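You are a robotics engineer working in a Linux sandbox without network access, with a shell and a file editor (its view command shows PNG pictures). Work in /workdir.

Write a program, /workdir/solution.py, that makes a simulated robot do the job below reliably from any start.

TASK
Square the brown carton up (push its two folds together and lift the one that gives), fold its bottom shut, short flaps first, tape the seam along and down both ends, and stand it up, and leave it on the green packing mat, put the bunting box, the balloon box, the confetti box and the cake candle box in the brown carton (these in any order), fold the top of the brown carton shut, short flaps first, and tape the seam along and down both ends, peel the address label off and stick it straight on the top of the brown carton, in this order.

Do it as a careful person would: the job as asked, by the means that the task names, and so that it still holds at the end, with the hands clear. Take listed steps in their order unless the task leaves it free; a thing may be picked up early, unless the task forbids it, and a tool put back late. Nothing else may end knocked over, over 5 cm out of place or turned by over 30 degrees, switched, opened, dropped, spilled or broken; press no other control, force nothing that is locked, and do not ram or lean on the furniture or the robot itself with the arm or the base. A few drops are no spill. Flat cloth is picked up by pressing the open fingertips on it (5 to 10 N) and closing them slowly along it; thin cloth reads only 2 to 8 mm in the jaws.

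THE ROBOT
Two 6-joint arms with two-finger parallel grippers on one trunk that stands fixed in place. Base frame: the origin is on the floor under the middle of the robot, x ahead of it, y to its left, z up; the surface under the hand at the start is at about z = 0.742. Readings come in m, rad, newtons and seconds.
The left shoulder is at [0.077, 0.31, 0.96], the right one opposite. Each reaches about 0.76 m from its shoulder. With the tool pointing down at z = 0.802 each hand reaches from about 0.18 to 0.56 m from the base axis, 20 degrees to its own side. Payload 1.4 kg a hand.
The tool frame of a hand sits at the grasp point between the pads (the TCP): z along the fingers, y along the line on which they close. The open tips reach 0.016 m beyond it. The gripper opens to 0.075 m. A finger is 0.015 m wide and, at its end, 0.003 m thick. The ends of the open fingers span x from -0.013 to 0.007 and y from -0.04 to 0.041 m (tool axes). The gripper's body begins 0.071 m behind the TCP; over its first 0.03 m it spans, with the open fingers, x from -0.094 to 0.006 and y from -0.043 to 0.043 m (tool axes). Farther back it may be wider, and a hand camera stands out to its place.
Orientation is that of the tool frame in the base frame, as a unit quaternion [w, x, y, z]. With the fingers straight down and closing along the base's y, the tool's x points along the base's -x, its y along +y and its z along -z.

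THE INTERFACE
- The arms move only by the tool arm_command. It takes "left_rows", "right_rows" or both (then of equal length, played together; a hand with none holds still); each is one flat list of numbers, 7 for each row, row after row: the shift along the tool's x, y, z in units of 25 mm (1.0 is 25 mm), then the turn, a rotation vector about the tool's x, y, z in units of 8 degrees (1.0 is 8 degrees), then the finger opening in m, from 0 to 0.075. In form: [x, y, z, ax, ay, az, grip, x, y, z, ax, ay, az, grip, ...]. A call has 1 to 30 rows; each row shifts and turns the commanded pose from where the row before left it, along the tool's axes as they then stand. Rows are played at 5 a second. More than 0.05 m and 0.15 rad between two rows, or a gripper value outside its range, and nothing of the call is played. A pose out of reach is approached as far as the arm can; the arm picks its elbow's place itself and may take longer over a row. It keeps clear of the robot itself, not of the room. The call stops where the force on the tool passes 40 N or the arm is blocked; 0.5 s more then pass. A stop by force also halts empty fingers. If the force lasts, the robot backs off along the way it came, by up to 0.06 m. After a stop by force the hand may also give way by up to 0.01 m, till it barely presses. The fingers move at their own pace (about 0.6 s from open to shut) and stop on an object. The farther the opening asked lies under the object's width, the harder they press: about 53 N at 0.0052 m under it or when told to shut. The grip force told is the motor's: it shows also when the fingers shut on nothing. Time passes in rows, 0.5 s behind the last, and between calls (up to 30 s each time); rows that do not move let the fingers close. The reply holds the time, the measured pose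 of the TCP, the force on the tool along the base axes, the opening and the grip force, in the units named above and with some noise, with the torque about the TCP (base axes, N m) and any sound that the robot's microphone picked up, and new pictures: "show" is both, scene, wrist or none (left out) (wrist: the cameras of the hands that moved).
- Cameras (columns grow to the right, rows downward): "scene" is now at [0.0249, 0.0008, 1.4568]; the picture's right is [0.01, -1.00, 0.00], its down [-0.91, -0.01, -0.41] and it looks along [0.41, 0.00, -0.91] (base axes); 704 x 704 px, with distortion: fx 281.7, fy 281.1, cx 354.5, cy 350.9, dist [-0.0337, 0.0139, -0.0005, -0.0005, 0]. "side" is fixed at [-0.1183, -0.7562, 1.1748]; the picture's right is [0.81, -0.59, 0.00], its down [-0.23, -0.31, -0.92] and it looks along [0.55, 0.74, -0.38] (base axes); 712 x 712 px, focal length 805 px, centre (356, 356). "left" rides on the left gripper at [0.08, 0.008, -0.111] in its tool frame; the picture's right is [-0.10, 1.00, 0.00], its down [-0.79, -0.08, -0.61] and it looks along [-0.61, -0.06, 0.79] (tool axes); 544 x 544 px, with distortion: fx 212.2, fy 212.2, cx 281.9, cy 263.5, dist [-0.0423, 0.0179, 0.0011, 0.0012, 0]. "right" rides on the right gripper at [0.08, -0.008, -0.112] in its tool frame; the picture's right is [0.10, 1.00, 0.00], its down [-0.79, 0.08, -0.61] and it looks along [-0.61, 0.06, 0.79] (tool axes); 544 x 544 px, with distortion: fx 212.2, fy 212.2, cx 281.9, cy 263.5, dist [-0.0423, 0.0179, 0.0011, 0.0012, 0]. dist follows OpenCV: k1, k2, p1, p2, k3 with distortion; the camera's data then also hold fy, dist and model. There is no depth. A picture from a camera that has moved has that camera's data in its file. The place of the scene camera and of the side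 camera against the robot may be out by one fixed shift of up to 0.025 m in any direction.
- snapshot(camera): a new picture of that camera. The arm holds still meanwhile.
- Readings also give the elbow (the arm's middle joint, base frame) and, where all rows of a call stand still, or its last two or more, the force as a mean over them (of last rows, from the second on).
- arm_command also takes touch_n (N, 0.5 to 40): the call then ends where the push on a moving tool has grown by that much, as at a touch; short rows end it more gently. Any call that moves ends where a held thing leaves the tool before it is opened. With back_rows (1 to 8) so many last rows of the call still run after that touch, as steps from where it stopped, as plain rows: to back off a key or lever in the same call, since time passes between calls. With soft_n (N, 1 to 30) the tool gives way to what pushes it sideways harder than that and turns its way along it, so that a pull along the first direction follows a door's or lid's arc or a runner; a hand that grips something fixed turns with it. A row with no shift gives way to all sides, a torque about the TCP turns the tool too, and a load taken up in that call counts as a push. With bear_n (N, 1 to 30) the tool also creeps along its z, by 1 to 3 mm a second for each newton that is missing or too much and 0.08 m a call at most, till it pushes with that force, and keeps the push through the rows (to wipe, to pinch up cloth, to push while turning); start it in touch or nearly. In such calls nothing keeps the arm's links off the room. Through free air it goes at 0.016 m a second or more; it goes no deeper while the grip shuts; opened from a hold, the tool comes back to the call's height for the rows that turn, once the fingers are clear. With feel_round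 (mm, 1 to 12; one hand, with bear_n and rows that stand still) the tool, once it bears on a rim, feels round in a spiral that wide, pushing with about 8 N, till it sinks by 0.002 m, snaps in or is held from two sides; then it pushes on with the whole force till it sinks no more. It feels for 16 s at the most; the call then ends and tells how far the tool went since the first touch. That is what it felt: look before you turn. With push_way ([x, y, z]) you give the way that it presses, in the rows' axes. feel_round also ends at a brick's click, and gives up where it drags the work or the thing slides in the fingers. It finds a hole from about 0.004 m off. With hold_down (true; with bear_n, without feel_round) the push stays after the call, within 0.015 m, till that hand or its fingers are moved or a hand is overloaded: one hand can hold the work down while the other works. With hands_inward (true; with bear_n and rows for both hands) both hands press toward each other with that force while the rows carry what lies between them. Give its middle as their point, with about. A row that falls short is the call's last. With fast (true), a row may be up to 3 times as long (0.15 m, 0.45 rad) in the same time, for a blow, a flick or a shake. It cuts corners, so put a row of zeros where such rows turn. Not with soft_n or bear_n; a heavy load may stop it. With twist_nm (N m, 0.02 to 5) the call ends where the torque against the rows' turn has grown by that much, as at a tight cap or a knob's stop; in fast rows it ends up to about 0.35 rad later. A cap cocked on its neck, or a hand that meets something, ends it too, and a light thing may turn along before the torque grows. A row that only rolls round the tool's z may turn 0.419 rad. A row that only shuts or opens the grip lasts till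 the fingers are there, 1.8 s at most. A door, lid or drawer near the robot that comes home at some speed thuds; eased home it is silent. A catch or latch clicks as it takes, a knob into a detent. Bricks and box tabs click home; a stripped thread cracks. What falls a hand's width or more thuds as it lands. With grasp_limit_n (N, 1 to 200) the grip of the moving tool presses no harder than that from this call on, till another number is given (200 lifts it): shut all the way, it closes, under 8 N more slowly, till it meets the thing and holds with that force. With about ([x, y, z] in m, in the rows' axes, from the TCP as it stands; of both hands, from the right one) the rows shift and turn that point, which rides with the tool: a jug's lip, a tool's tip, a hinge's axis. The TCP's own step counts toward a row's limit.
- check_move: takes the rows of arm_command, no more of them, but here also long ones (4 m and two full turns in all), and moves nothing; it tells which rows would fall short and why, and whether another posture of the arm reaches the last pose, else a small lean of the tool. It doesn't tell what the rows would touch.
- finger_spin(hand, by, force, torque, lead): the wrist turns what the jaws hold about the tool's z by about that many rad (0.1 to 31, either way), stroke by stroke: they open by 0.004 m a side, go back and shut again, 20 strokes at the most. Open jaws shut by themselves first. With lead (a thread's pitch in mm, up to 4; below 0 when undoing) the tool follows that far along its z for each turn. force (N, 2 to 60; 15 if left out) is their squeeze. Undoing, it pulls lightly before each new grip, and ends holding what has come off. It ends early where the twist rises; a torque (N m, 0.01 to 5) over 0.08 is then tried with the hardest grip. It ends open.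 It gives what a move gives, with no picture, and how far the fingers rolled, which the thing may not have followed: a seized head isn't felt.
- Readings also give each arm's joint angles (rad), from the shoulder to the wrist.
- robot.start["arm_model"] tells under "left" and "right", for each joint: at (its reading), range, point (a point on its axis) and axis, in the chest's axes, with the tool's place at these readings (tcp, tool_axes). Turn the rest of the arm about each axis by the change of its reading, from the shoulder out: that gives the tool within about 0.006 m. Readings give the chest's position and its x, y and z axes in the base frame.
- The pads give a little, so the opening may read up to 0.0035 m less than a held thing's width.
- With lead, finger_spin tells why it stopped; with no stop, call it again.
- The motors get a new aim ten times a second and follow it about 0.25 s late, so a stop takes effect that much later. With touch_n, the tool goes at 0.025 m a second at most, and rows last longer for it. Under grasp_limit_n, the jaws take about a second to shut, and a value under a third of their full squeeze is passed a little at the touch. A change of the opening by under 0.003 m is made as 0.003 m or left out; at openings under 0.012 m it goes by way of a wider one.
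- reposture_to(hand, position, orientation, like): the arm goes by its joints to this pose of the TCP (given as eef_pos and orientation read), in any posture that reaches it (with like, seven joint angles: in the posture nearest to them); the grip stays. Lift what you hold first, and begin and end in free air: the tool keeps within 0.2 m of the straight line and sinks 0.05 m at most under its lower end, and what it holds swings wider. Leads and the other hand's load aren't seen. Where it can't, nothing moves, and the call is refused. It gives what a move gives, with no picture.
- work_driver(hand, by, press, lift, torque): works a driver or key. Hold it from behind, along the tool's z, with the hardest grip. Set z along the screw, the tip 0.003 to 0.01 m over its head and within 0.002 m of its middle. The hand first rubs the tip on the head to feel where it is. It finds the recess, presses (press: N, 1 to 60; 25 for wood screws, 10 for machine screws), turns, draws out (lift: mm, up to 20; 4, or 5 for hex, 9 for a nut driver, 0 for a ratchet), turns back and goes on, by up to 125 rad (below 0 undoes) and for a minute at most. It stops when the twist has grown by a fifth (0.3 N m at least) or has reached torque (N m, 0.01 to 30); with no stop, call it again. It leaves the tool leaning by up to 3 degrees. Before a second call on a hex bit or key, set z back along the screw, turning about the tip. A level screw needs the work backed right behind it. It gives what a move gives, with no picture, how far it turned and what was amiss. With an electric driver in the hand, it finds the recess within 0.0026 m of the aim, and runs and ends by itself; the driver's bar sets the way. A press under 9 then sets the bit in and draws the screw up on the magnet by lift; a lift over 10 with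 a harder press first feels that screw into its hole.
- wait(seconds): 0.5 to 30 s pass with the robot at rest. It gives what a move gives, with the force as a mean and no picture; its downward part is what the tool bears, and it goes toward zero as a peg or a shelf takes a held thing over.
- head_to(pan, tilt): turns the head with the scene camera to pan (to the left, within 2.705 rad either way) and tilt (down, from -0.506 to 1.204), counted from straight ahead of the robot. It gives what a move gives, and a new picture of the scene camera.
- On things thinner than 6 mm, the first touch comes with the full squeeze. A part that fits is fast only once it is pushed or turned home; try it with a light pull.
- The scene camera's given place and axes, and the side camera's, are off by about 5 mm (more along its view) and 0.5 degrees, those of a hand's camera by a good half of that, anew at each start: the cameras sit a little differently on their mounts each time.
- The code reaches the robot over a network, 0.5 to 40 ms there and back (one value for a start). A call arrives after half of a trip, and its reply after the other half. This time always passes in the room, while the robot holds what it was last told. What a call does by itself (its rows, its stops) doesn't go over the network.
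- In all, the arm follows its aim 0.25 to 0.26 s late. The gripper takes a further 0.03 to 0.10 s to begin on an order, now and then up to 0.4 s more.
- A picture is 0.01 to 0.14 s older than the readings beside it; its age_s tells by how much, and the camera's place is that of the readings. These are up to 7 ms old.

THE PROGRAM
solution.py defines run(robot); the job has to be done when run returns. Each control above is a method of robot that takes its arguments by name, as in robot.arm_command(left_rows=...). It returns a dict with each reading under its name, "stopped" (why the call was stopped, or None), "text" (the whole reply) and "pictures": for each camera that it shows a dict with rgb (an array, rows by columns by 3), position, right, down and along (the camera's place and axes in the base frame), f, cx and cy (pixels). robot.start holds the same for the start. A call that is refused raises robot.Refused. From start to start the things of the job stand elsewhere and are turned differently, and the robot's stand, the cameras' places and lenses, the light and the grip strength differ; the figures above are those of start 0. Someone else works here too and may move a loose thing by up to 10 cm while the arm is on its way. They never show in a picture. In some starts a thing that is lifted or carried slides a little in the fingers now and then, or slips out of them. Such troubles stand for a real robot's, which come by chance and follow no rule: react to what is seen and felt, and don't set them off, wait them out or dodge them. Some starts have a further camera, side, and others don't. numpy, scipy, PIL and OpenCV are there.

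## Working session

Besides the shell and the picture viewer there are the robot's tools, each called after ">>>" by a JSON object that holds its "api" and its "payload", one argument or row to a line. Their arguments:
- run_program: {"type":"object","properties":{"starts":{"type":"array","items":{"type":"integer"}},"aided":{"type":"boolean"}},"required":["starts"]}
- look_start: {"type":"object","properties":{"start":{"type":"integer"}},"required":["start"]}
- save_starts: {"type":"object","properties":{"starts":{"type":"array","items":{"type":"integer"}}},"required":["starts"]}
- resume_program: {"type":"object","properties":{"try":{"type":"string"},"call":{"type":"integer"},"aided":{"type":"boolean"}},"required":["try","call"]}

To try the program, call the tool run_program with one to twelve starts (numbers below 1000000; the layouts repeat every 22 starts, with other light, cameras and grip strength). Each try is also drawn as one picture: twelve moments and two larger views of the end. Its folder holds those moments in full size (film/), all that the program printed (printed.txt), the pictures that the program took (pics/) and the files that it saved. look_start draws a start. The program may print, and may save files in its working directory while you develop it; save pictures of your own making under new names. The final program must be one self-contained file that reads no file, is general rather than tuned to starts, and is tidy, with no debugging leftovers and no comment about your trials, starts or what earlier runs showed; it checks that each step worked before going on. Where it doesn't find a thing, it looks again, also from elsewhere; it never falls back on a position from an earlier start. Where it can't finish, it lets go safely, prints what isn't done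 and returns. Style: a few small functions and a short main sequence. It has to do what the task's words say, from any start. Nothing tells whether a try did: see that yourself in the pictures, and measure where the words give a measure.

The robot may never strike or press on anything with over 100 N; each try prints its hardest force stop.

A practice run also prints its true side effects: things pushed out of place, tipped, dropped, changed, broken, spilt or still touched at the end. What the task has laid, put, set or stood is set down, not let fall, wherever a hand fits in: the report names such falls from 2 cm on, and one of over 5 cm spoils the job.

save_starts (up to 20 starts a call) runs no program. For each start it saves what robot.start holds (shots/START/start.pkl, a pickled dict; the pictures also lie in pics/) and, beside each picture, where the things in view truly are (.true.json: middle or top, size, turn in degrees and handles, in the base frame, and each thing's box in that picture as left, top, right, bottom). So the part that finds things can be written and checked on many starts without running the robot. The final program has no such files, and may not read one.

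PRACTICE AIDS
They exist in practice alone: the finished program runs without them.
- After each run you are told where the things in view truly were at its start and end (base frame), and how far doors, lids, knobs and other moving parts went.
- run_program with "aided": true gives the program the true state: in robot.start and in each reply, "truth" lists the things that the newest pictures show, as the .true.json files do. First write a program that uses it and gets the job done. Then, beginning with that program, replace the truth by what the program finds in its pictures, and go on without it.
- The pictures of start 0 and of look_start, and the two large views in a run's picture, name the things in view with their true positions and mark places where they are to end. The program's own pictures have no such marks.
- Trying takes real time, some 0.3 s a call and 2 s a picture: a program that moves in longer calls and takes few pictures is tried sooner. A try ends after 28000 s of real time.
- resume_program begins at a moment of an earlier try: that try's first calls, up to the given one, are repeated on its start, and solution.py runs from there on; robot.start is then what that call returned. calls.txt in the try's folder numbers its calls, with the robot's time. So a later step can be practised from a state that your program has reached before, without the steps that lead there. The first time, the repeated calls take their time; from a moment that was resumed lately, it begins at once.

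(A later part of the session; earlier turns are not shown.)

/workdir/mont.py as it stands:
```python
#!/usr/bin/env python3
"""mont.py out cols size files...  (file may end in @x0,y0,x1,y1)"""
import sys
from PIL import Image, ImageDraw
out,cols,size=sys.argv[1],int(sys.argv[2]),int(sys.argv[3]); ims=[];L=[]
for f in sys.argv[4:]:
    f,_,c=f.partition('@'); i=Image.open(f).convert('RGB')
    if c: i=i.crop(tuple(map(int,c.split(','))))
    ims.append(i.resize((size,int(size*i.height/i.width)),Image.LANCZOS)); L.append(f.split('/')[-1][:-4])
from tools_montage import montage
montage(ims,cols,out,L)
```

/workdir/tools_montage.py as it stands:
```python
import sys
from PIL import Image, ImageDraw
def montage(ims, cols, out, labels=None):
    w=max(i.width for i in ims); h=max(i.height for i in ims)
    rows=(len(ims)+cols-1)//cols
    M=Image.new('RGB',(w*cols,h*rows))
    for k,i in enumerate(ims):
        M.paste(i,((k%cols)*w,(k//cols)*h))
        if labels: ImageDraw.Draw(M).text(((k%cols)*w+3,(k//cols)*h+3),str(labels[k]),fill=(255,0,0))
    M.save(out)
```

```bash
cd /workdir && P=runs/088_start13/pics; Q=runs/088_start12/pics; ./mont.py m.png 3 460 $P/301_scene.png@340,130,540,330 $P/302_side.png@300,20,600,320 $P/311_side.png@250,20,550,320 $Q/315_scene.png@340,130,540,330 $Q/316_side.png@300,20,600,320 $Q/325_side.png@250,20,550,320
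```

```text
(no output)
```

View /workdir/m.png

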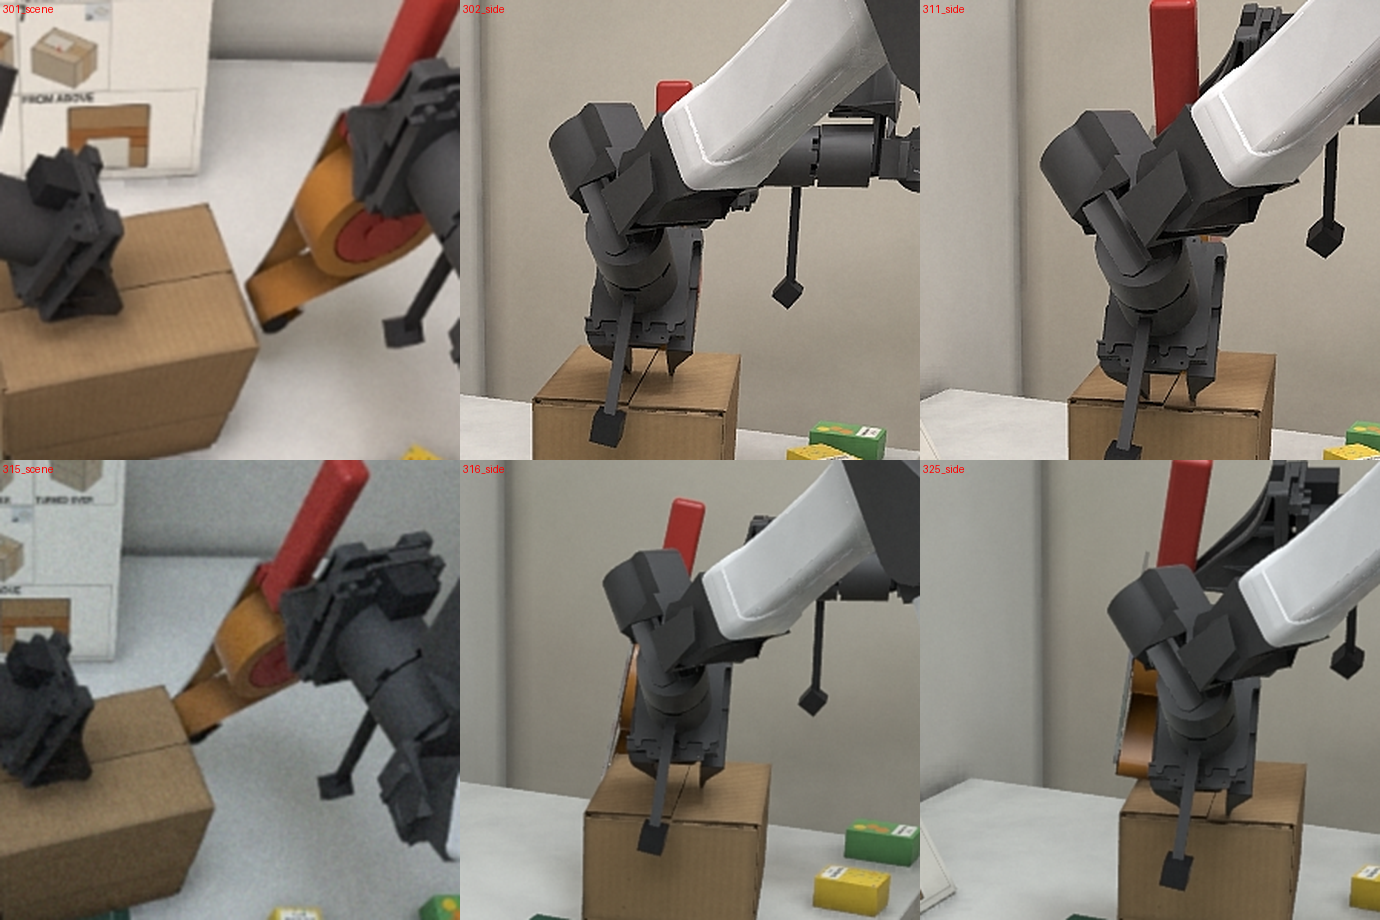

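```bash
cd /workdir && sed -n '/^> upend/,$p' runs/088_start16/log.txt | cut -c1-200 | head -42; awk '$1>=160 && $1<=196' runs/088_start16/trace.txt | cut -c1-170; echo; sed -n '/^> upend/,$p' runs/088_start15/log.txt | cut -c1-200 | head -64
```

```text
> upend
   choose right -2.049 [ 0.096  0.991 -0.089] [-0.854  0.128  0.504] J4@12 -2.049
   confirm 0.004
[166] C [0.394, -0.074, 0.868] y-72.0 t90
     guess d [-9 -3  0] yaw -2.7 skew 2.3 flaps [0, -1, 1, -1] | fit d [ 1 -1  0] yaw 0.0 skew 0.0 flaps [0, 0, 0, 0] misfit 0.005
== cp 12 call 166
> fold_right
   confirm 0.004
   choose right -0.004 [ 0.175  0.8   -0.574] [-0.123 -0.56  -0.819] blk7/ball8@9 -0.004
[188] C [0.396, -0.073, 0.868] y-72.0 t90
     guess d [  0 -12   0] yaw -0.7 skew -6.6 flaps [0, 8, 3, -1] | fit d [-1  2  0] yaw -0.0 skew 0.0 flaps [0, 0, 0, 0] misfit 0.004
== cp 13 call 188
> fold_left
   [192] stop: stopped in row 7 (right hand): the force on the tool passed its limit at 44 N (the readings are from after the stop); the commanded pose is now the me
PRINT a move was stopped: looking again
!! trouble a move was stopped ['<lambda>', 'close', 'g', 'fold_left', 'move', 'move', 'play', 'play']
[198] C [0.415, -0.061, 0.868] y-72.0 t90
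     guess d [-20 -11   0] yaw 0.2 skew -0.8 flaps [0, 0, 4, 2] | fit d [0 1 0] yaw -0.0 skew 0.0 flaps [0, 0, 0, 0] misfit 0.003
== cp 14 call 198
> spread
   confirm 0.002
[207] spread L [ 0.375 -0.021  0.968] [ 1. -1.  0.] R [ 0.598 -0.05   0.981] [1. 1. 1.] C [0.414, -0.062, 0.868] y-72.0 t89 bB=-40 bT=6 fB=-31 fT=-6 lwall=83 rB=64 rwall=83
[216] C [0.412, -0.06, 0.868] y-72.0 t90
     guess d [2 1 0] yaw -0.1 skew 1.1 flaps [1, 0, 23, -1] | fit d [-1  1  0] yaw -0.0 skew 0.0 flaps [0, 0, 0, 0] misfit 0.003
== cp 15 call 216
> slide
   confirm 0.029
[226] C [0.38, -0.063, 0.868] y-75.0 t90
     guess d [ 4 -7  0] yaw 0.0 skew 4.6 flaps [-1, 0, -4, -2] | fit d [0 0 0] yaw -0.0 skew 0.0 flaps [0, 0, 0, 0] misfit 0.002
== cp 16 call 226
> fold_left
   [232] stop: stopped in row 7 (right hand): the force on the tool passed its limit at 55 N (the readings are from after the stop); the commanded pose is now the me
PRINT a move was stopped: looking again
!! trouble a move was stopped ['<lambda>', 'close', 'g', 'fold_left', 'move', 'move', 'play', 'play']
[238] C [0.394, -0.056, 0.868] y-75.0 t90
     guess d [-14  -7   0] yaw 0.1 skew -0.8 flaps [1, -1, 1, 1] | fit d [0 0 0] yaw 0.0 skew 0.0 flaps [0, 0, 0, 0] misfit 0.002
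== cp 17 call 238
> slide
   confirm 0.003
[248] C [0.383, -0.075, 0.868] y-75.0 t90
     guess d [ 2 -2  0] yaw 0.1 skew -0.3 flaps [-1, 1, 3, 0] | fit d [0 1 0] yaw -0.0 skew 0.0 flaps [0, 0, 0, 0] misfit 0.004
== cp 18 call 248
160 319s close/upend/lead rows30 | L tip [552   9 959] f [1 0 2] o 0.0030 
161 320s close/upend/lead rows1 | L tip [552   9 959] f [2 0 2] o 0.0030 
162 321s upend/lead/grip rows2 | L tip [551   9 958] f [0 0 1] o 0.0296 
163 322s close/upend/lead rows3 | L tip [542  53 961] f [ 2 -1  0] o 0.0300 
164 326s park/travel rows17 | L tip [200 502 972] f [1 0 0] o 0.0300 
165 0s see/head_view snapshot scene 
166 0s seen_log/true_carton/tell snapshot side 
167 335s take_near_flap/take_flap/travel rows18 | L tip [ 378   -2 1002] f [0 0 0] o 0.0300 
168 0s take_flap/confirm/head_view snapshot scene 
169 336s fold_right/take_near_flap/take_flap rows3 | L tip [390 -36 967] f [-2  1  0] o 0.0300 
170 338s take_near_flap/take_flap/grip rows2 | L tip [391 -36 967] f [0 0 1] o 0.0027 
171 343s fold_right/stroke/travel rows16 | R tip [ 471 -202  972] f [0 0 0] o 0.0000 
172 344s fold_right/stroke/settle rows2 | R tip [ 471 -202  972] f [-1  0  0] o 0.0000 
173 347s close/fold_right/stroke rows13 | L tip [391 -37 967] f [-3  5  1] o 0.0027 | R tip [ 462 -130  953] f [  3 -12   9] o 0.0000 
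174 349s close/fold_right/stroke rows8 | L tip [391 -36 966] f [0 0 3] o 0.0027 | R tip [ 455 -177 1003] f [ 0  1 -1] o 0.0000 
175 350s fold_right/stroke/travel rows2 | R tip [ 522 -171  978] f [-2 -1  0] o 0.0000 
176 351s fold_right/stroke/settle rows2 | R tip [ 522 -171  978] f [-2  0  0] o 0.0000 
177 352s fold_right/stroke/settle rows2 | R tip [ 527 -171  979] f [-1  0 -1] o 0.0000 
178 353s fold_right/stroke/settle rows2 | R tip [ 525 -172  977] f [2 0 0] o 0.0000 
179 354s fold_right/stroke/settle rows2 | R tip [ 525 -171  979] f [-1  0  0] o 0.0000 
180 358s close/fold_right/stroke rows17 | L tip [391 -36 966] f [-2  2  4] o 0.0027 | R tip [ 505 -106  894] f [-1  1  3] o 0.0000 
181 360s close/fold_right/stroke rows9 | L tip [391 -36 966] f [0 2 4] o 0.0027 | R tip [ 499 -131  981] f [ 0  0 -1] o 0.0000 
182 361s close/fold_right/lead rows2 | L tip [390 -37 967] f [1 0 2] o 0.0027 
183 362s fold_right/lead/grip rows2 | L tip [391 -37 966] f [0 0 1] o 0.0296 
184 363s close/fold_right/lead rows3 | L tip [381  -8 995] f [ 0  0 -1] o 0.0296 
185 368s park/travel rows18 | L tip [201 500 977] f [-1  0  0] o 0.0296 
186 372s park/travel rows16 | R tip [ 200 -503  974] f [ 1 -1  1] o 0.0000 
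187 0s see/head_view snapshot scene 
188 0s seen_log/true_carton/tell snapshot side 
189 379s close/fold_left/travel rows14 | R tip [ 475 -152  961] f [-2 -1 -1] o 0.0505 
190 380s close/fold_left/settle rows2 | R tip [ 474 -151  961] f [0 0 0] o 0.0505 
191 381s close/fold_left/settle rows2 | R tip [ 476 -150  960] f [-1 -1 -1] o 0.0505 
192 384s close/fold_left rows7 | R tip [ 498 -140  926] f [-2 -2  6] o 0.0505 
193 386s withdraw rows3 | R tip [ 496 -143  927] f [-2 -2  6] o 0.0654 
194 387s withdraw rows5 | R tip [ 494 -143  981] f [-3 -1  0] o 0.0654 
195 391s park/travel rows15 | R tip [ 198 -503  980] f [ 0 -1  0] o 0.0654 
196 392s park/reset reposture_to 

> upend
   choose right -2.040 [ 0.147  0.986 -0.082] [-0.87   0.168  0.463] J4@12 -2.040, J5@5 0.019
   confirm 0.006
[196] C [0.406, -0.067, 0.868] y-71.0 t90
     guess d [-12  -8   0] yaw -3.6 skew 3.5 flaps [0, 1, -4, 0] | fit d [-1 -2  0] yaw 0.0 skew 0.0 flaps [0, 0, 0, 0] misfit 0.011
== cp 14 call 196
> fold_right
   confirm 0.012
   choose right -0.003 [ 0.161  0.803 -0.574] [-0.113 -0.562 -0.819] blk7/ball12@10 -0.003
[217] C [0.407, -0.064, 0.868] y-71.0 t90
     guess d [  0 -18   0] yaw -0.1 skew -10.1 flaps [0, 28, 10, -4] | fit d [-3  4  0] yaw -0.0 skew 0.0 flaps [0, 0, 0, 0] misfit 0.004
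== cp 15 call 217
> fold_right
   confirm 0.003
[238] C [0.408, -0.062, 0.868] y-71.0 t90
     guess d [-4 -1  0] yaw -0.3 skew -1.7 flaps [0, 8, -1, 2] | fit d [-2  2  0] yaw -0.0 skew 0.0 flaps [0, 0, 0, 0] misfit 0.005
== cp 16 call 238
> slide
   choose right -1.065 [-0.187  0.542 -0.819] [-0.268  0.774  0.574] J4@0 -1.065
   confirm 0.002
[248] C [0.398, -0.07, 0.868] y-74.0 t90
     guess d [-5 -2  0] yaw -1.3 skew 3.2 flaps [0, 0, -2, 4] | fit d [-2  0  0] yaw -0.0 skew 0.0 flaps [0, 0, 0, 0] misfit 0.006
== cp 17 call 248
> fold_left
[253] braced L [0.201 0.499 0.989] [-1.  0. -0.] R [ 0.476 -0.146  0.925] [-2. -6. 31.] C [0.422, -0.063, 0.865] y-74.0 t90 bB=-32 fT=-19 rB=80 rwall=84
   [256] stop: stopped in row 7 (right hand): the force on the tool passed its limit at 42 N (the readings are from after the stop); the commanded pose is now the me
PRINT a move was stopped: looking again
!! trouble a move was stopped ['<lambda>', 'close', 'g', 'fold_left', 'stroke', 'move', 'move', 'play', 'play']
[266] C [0.416, -0.067, 0.868] y-75.0 t90
     guess d [-19  -4   0] yaw 1.7 skew -3.0 flaps [1, 1, 2, -6] | fit d [-3  3  0] yaw -0.0 skew 0.0 flaps [0, 0, 0, 0] misfit 0.004
== cp 18 call 266
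> spread
   confirm 0.002
[275] spread L [ 0.366 -0.025  0.968] [1. 0. 3.] R [ 0.591 -0.061  0.982] [-0. -0.  1.] C [0.414, -0.067, 0.868] y-75.0 t89 bB=-37 fB=-30 fT=-9 lB=1 lwall=83 rB=64 rwall=83
[284] C [0.413, -0.066, 0.868] y-75.0 t90
     guess d [-1  7  0] yaw 0.1 skew 3.7 flaps [0, 2, 21, 1] | fit d [-3  2  0] yaw -0.0 skew 0.0 flaps [0, 0, 0, 0] misfit 0.005
== cp 19 call 284
> slide
   confirm 0.007
[294] C [0.391, -0.076, 0.868] y-75.0 t90
     guess d [3 3 0] yaw 0.5 skew 0.6 flaps [-1, -2, 5, 3] | fit d [-2  0  0] yaw -0.0 skew 0.0 flaps [0, 0, 0, 0] misfit 0.006
== cp 20 call 294
> fold_left
   [298] stop: stopped in row 7 (right hand): the force on the tool passed its limit at 42 N (the readings are from after the stop); the commanded pose is now the me
PRINT a move was stopped: looking again
!! trouble a move was stopped ['<lambda>', 'close', 'g', 'fold_left', 'move', 'move', 'play', 'play']
[304] C [0.397, -0.069, 0.868] y-75.0 t90
     guess d [-8 -8  0] yaw -0.1 skew -0.7 flaps [0, 1, -2, -3] | fit d [-3  2  0] yaw -0.0 skew 0.0 flaps [0, 0, 0, 0] misfit 0.006
== cp 21 call 304
> slide
   confirm 0.006
[314] C [0.388, -0.076, 0.868] y-75.0 t90
     guess d [6 3 0] yaw 0.2 skew 1.5 flaps [0, -2, -3, 3] | fit d [-2  0  0] yaw -0.0 skew 0.0 flaps [0, 0, 0, 0] misfit 0.007
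== cp 22 call 314
> fold_left
[319] braced L [0.202 0.501 0.989] [-1. -0.  0.] R [ 0.451 -0.157  0.907] [1. 0. 5.] C [0.395, -0.073, 0.868] y-77.0 t90 bB=-32 bT=9 fB=-12 fT=-7 rB=125 rT=-1 rwall=87
[328] C [0.396, -0.088, 0.868] y-75.0 t90
     guess d [-9  4  0] yaw -0.1 skew -6.6 flaps [0, -8, 2, 5] | fit d [-2  1  0] yaw -0.0 skew 0.0 flaps [0, 0, 0, 0] misfit 0.003
== cp 23 call 328
> tuck
   confirm 0.006
   choose right 0.003 [ 0.512  0.137 -0.848] [-0.819 -0.219 -0.53 ] blk2/ball31@1 0.003, blk10/ball8@1 0.004, blk0/ball32@1 0.005
[338] pressed L [ 0.362 -0.005  0.974] [ 6. -2.  0.] R [ 0.493 -0.058  0.935] [-4. -4. 22.] C [0.402, -0.087, 0.869] y-76.0 t91 bB=-32 bT=15 fB=-16 lB=81 lwall=86 rB=82 rwall=86
[342] tucked L [0.422 0.008 0.941] [ 0. -4.  2.] R [ 0.484 -0.061  0.919] [0. 2. 4.] C [0.393, -0.092, 0.87] y-76.0 t90 bB=-32 bT=9 fB=67 lB=102 lwall=87 rB=92 rwall=87
```

```bash
cd /workdir && awk '$1>=147 && $1<=160' runs/088_start12/trace.txt | cut -c1-170; echo; awk '$1>=536 && $1<=556' runs/088_start13/trace.txt | cut -c1-200; echo; grep -B6 -A3 "fell short" runs/088_start9/log.txt | cut -c1-260 | head -30;  grep -B6 -A3 "fell short" runs/088_start11/log.txt | cut -c1-260| head -14; grep -B4 "fell short" runs/088_start8/log.txt | cut -c1-260 | head
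```

```text
147 307s take_near_flap/take_flap/travel rows18 | L tip [ 381    2 1002] f [0 0 0] o 0.0298 
148 0s take_flap/confirm/head_view snapshot scene 
149 308s fold_right/take_near_flap/take_flap rows3 | L tip [389 -31 967] f [0 0 0] o 0.0298 
150 310s take_near_flap/take_flap/grip rows2 | L tip [390 -32 966] f [0 0 0] o 0.0028 
151 315s fold_right/stroke/travel rows21 | R tip [ 467 -202  969] f [-2  0 -1] o 0.0000 
152 316s fold_right/stroke/settle rows2 | R tip [ 468 -202  969] f [-2  0  0] o 0.0000 
153 317s fold_right/stroke/settle rows2 | R tip [ 468 -202  971] f [-2  0  0] o 0.0000 
154 320s close/fold_right/stroke rows13 | L tip [390 -33 965] f [0 3 2] o 0.0028 | R tip [ 453 -123  950] f [ 3 -2  3] o 0.0000 
155 321s withdraw rows3 | L tip [390 -32 965] f [1 0 0] o 0.0177 
156 323s withdraw rows5 | L tip [ 390  -32 1027] f [-2  1  0] o 0.0177 
157 324s withdraw rows3 | R tip [ 456 -122  951] f [ 0 -1  3] o 0.0149 
158 326s withdraw rows5 | R tip [ 454 -122 1009] f [-2 -1  1] o 0.0149 
159 330s park/travel rows19 | L tip [198 500 975] f [0 2 0] o 0.0177 
160 335s park/travel rows21 | R tip [ 202 -499  976] f [-1  0  0] o 0.0149 

536 1194s seal/tape/travel rows17 | L tip [401 -15 891] f [0 0 1] o 0.0000 heard: rip
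537 1196s close/seal/tape rows10 | L tip [395 -10 842] f [-2  2 24] o 0.0000 
538 1199s seal/tape/stretch rows9 | R tip [432 253 958] f [-1  5 -3] o 0.0217 roller s 117 x 4 z -14 rise 31 tq 0.85 tilt -0.3 yaw 0.1 heard: rip
539 1200s seal/tape/stretch rows6 | R tip [431 252 912] f [-3  2 -2] o 0.0217 roller s 117 x 3 z -59 rise 31 tq 0.92 tilt -0.3 yaw 0.1 heard: rip, snap, rip
540 1202s withdraw rows7 | L tip [400 -13 849] f [-3  3 10] o 0.0147 
541 1204s withdraw rows5 | L tip [395  -9 898] f [ 0 -1  0] o 0.0150 
542 1205s withdraw rows3 | R tip [434 242 909] f [ 0  0 -5] o 0.0217 roller s 100 x -2 z -54 rise 28 tq 0.32 tilt -0.9 yaw -2.1 
543 1206s withdraw rows5 | R tip [436 242 969] f [ 0  0 -6] o 0.0217 roller s 99 x -1 z 6 rise 28 tq 0.29 tilt -1.1 yaw -2.2 
544 1216s park/travel rows26 | L tip [200 501 975] f [-1 -1 -1] o 0.0150 
545 1224s park/travel rows30 | R tip [ 276 -522  972] f [ 1  0 -4] o 0.0217 roller s -370 x -432 z 123 rise 167 tq -0.06 tilt -78.8 yaw -11.2 heard: snap
546 1225s park/travel rows3 | R tip [ 202 -505  977] f [ 1  0 -4] o 0.0217 roller s -300 x -466 z 149 rise -180 tq -0.10 tilt 89.5 yaw 0.4 
547 0s see/head_view snapshot scene 
548 0s seen_log/true_carton/tell snapshot side 
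549 1229s gun_at/thing/other_views head_to 
550 0s thing/other_views/head_view snapshot scene 
551 1230s gun_at/thing/other_views head_to 
552 0s thing/other_views/head_view snapshot scene 
553 1232s gun_at/thing/other_views head_to 
554 0s thing/other_views/head_view snapshot scene 
555 1233s gun_at/thing/other_views head_to 
556 0s thing/other_views/head_view snapshot scene 

== cp 42 call 777
   confirm 0.035
   [786] text: left hand out of reach, approached as far as the arm can: row 4 (row 4: joint 4 at its end (1 is at the shoulder); short by 0.008 m and 0.035 rad)
[788] squeezed L [0.471 0.037 0.834] [-5. 20.  8.] R [ 0.506 -0.193  0.822] [  1. -15.  -0.] C [0.563, -0.066, 0.795] y-80.0 t90 bT=90 fB=90 fT=90 lT=90 lwall=88 rT=90 rwall=88
[791] hanging L [0.472 0.036 0.836] [-3. 16.  0.] R [ 0.506 -0.194  0.822] [  4. -16.  -1.] C [0.564, -0.067, 0.794] y-80.0 t90 bT=90 fB=90 fT=90 lT=90 lwall=88 rT=90 rwall=88
   [792] text: left hand out of reach, approached as far as the arm can: row 1 (row 1: joint 4 at its end (1 is at the shoulder); short by 0.008 m and 0.017 rad)
PRINT a move fell short: looking again
!! trouble a move fell short ['label', 'carry', 'squeeze', 'along', 'move', 'move', 'play', 'play']
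   [793] text: left hand out of reach, approached as far as the arm can: row 2 (row 2: joint 4 at its end (1 is at the shoulder); short by 0.007 m and 0.052 rad)
[801] C [0.554, -0.091, 0.794] y-81.0 t90
     guess d [ 7 30  0] yaw 3.5 skew 0.0 flaps [] | fit d [1 0 0] yaw 0.0 skew 0.0 flaps [] misfit 0.002
     guess d [-4 42  0] yaw -4.8 skew 0.0 flaps [] | fit d [ 2 -1  0] yaw 0.0 skew 0.0 flaps [] misfit 0.002
== cp 34 call 628
   [633] text: left hand out of reach, approached as far as the arm can: row 1 (row 1: joint 4 at its end (1 is at the shoulder); short by 0.013 m and 0.0 rad)
   [634] text: left hand out of reach, approached as far as the arm can: row 1 (row 1: joint 4 at its end (1 is at the shoulder); short by 0.007 m and 0.0 rad)
   confirm 0.040
   [637] text: left hand out of reach, approached as far as the arm can: row 4 (row 4: joint 4 at its end (1 is at the shoulder); short by 0.006 m and 0.035 rad)
PRINT a move fell short: looking again
!! trouble a move fell short ['label', 'carry', 'squeeze', 'along', 'move', 'move', 'play', 'play']
   [638] text: left hand out of reach, approached as far as the arm can: row 2 (row 2: joint 4 at its end (1 is at the shoulder); short by 0.007 m and 0.052 rad)
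   [641] text: left hand out of reach, approached as far as the arm can: row 2 (row 2: joint 4 at its end (1 is at the shoulder); short by 0.022 m and 0.052 rad)
[646] C [0.559, -0.093, 0.794] y-79.0 t90
> raise_flap
   confirm 0.002
   [119] text: right hand out of reach, approached as far as the arm can: row 10 (row 10: the arm would meet the other arm; short by 0.012 m and 0.0 rad)
   [120] text: right hand out of reach, approached as far as the arm can: row 1 (row 1: the arm would meet the other arm; short by 0.011 m and 0.017 rad)
PRINT a move fell short: looking again
!! trouble a move fell short ['square_up', 'g', 'raise_flap', 'move', 'move', 'play', 'play']
```

```bash
cd /workdir && for s in 10 13 17; do ls runs/088_start$s/pics | grep side.png | tail -32 | tr '\n' ' '; echo; done; grep -n "stretch" runs/088_start10/trace.txt | sed -n 10,18p | cut -c1-200; grep -E "stretch|seal/tape rows" runs/088_start13/trace.txt | sed -n 19,34p | cut -c1-200
```

```text
488_side.png 492_side.png 501_side.png 506_side.png 512_side.png 524_side.png 533_side.png 540_side.png 559_side.png 564_side.png 570_side.png 583_side.png 592_side.png 599_side.png 619_side.png 624_side.png 630_side.png 643_side.png 652_side.png 659_side.png 679_side.png 688_side.png 696_side.png 702_side.png 709_side.png 712_side.png 721_side.png 724_side.png 727_side.png 733_side.png 736_side.png 756_side.png 
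550_side.png 559_side.png 566_side.png 579_side.png 599_side.png 608_side.png 611_side.png 614_side.png 620_side.png 625_side.png 631_side.png 644_side.png 653_side.png 660_side.png 673_side.png 693_side.png 701_side.png 704_side.png 707_side.png 713_side.png 718_side.png 724_side.png 737_side.png 746_side.png 753_side.png 772_side.png 782_side.png 794_side.png 797_side.png 800_side.png 803_side.png 806_side.png 
561_side.png 568_side.png 581_side.png 601_side.png 609_side.png 612_side.png 615_side.png 621_side.png 626_side.png 632_side.png 644_side.png 653_side.png 660_side.png 673_side.png 692_side.png 708_side.png 716_side.png 719_side.png 722_side.png 728_side.png 733_side.png 739_side.png 751_side.png 760_side.png 767_side.png 786_side.png 796_side.png 806_side.png 809_side.png 812_side.png 815_side.png 818_side.png 
495:495 1071s seal/tape/stretch rows6 | R tip [ 503 -132 1044] f [-1 -1  2] o 0.0220 roller s -78 x -1 z 8 rise 81 tq 0.07 tilt -0.5 yaw 0.6 heard: rip
496:496 1073s seal/tape/stretch rows5 | R tip [ 501 -102 1043] f [-1 -1  3] o 0.0220 roller s -69 x 3 z 8 rise 75 tq -0.10 tilt -0.2 yaw -0.1 
497:497 1074s seal/tape/stretch rows6 | L tip [462   0 848] f [ 0  0 11] o 0.0339 | R tip [ 493  -56 1041] f [-3 -3  4] o 0.0220 roller s -39 x 2 z 8 rise 70 tq -0.16 tilt -0.4 yaw -0.4 heard: rip
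498:498 1076s seal/tape/stretch rows5 | L tip [455  40 849] f [0 0 9] o 0.0339 | R tip [ 488  -22 1041] f [-1 -2  2] o 0.0220 roller s -7 x 3 z 8 rise 69 tq -0.14 tilt -0.3 yaw -0.4 heard: rip
503:503 1084s seal/tape/stretch rows10 | R tip [ 475   55 1028] f [0 0 3] o 0.0220 roller s 28 x 4 z 9 rise 55 tq -0.42 tilt -0.1 yaw -0.4 heard: rip, rip
504:504 1086s seal/tape/stretch rows10 | R tip [ 462  128 1003] f [-1 -2  2] o 0.0220 roller s 61 x 4 z 10 rise 41 tq -0.51 tilt -0.1 yaw -0.2 heard: rip
505:505 1089s seal/tape/stretch rows11 | R tip [448 201 959] f [ 0 -3  2] o 0.0220 roller s 96 x 3 z 11 rise 23 tq -0.61 tilt 0.2 yaw -0.2 heard: rip
510:510 1099s seal/tape/stretch rows9 | R tip [445 222 933] f [-1  6 -3] o 0.0220 roller s 115 x 1 z -11 rise 21 tq 0.66 tilt -0.5 yaw -0.6 heard: rip
511:511 1100s seal/tape/stretch rows6 | R tip [447 223 887] f [ 0  4 -4] o 0.0220 roller s 115 x 3 z -56 rise 21 tq 0.61 tilt -0.5 yaw -0.8 heard: rip, snap, rip
296 615s close/seal/tape rows21 | R tip [ 488  -12 1175] f [ 0  2 -4] o 0.0217 roller s -2 x 8 z 72 rise 65 tq 0.18 tilt -0.1 yaw -0.4 heard: snap
507 1147s close/seal/tape rows12 | L tip [450  -4 842] f [ 0  0 22] o 0.0340 
514 1158s close/seal/tape rows6 | R tip [ 464 -375  848] f [-1  0 -5] o 0.0217 roller s -547 x -109 z 20 rise 0 tq 0.27 tilt -89.8 yaw 0.1 
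520 1167s close/seal/tape rows7 | R tip [ 509 -166  977] f [ 1 -5 -6] o 0.0217 roller s -115 x 3 z -52 rise 96 tq -0.95 tilt 0.4 yaw 0.9 heard: rip
521 1169s close/seal/tape rows9 | R tip [ 504 -134 1048] f [ 0  1 -6] o 0.0217 roller s -98 x 7 z 16 rise 91 tq 0.09 tilt 1.2 yaw 2.2 heard: snap, rip
522 1171s close/seal/tape rows5 | R tip [ 496  -99 1052] f [ 0 -1 -5] o 0.0217 roller s -82 x 5 z 17 rise 85 tq 0.12 tilt 0.8 yaw 1.0 
523 1172s seal/tape/stretch rows6 | R tip [ 492  -83 1047] f [ 1 -1  1] o 0.0217 roller s -79 x 2 z 11 rise 81 tq 0.09 tilt 0.1 yaw 0.3 heard: rip
524 1174s seal/tape/stretch rows4 | R tip [ 489  -54 1045] f [-1 -1  4] o 0.0217 roller s -72 x 2 z 10 rise 74 tq -0.09 tilt -0.4 yaw -0.9 
525 1175s seal/tape/stretch rows6 | L tip [446  46 849] f [ 0  0 10] o 0.0340 | R tip [ 481  -11 1042] f [ 0 -2  4] o 0.0217 roller s -45 x 3 z 10 rise 69 tq -0.24 tilt -0.2 yaw -0.7 heard: rip
526 1177s seal/tape/stretch rows5 | L tip [438  86 849] f [0 0 9] o 0.0340 | R tip [ 475   24 1042] f [-1 -1  2] o 0.0217 roller s -11 x 3 z 10 rise 68 tq -0.24 tilt -0.2 yaw -0.8 heard: rip
529 1179s close/seal/tape rows8 | L tip [420 192 848] f [-1  0  0] o 0.0340 
531 1184s seal/tape/stretch rows10 | R tip [ 459  102 1028] f [-1 -2  3] o 0.0217 roller s 25 x 3 z 10 rise 54 tq -0.39 tilt 0.0 yaw -0.2 heard: rip, rip
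532 1187s seal/tape/stretch rows10 | R tip [ 447  175 1001] f [ 0 -2  2] o 0.0217 roller s 58 x 4 z 10 rise 40 tq -0.51 tilt -0.0 yaw -0.3 heard: rip
533 1189s seal/tape/stretch rows7 | R tip [435 228 984] f [-1 -3  2] o 0.0217 roller s 94 x 2 z 10 rise 32 tq -0.61 tilt -0.1 yaw -0.4 heard: rip
537 1196s close/seal/tape rows10 | L tip [395 -10 842] f [-2  2 24] o 0.0000 
538 1199s seal/tape/stretch rows9 | R tip [432 253 958] f [-1  5 -3] o 0.0217 roller s 117 x 4 z -14 rise 31 tq 0.85 tilt -0.3 yaw 0.1 heard: rip
```

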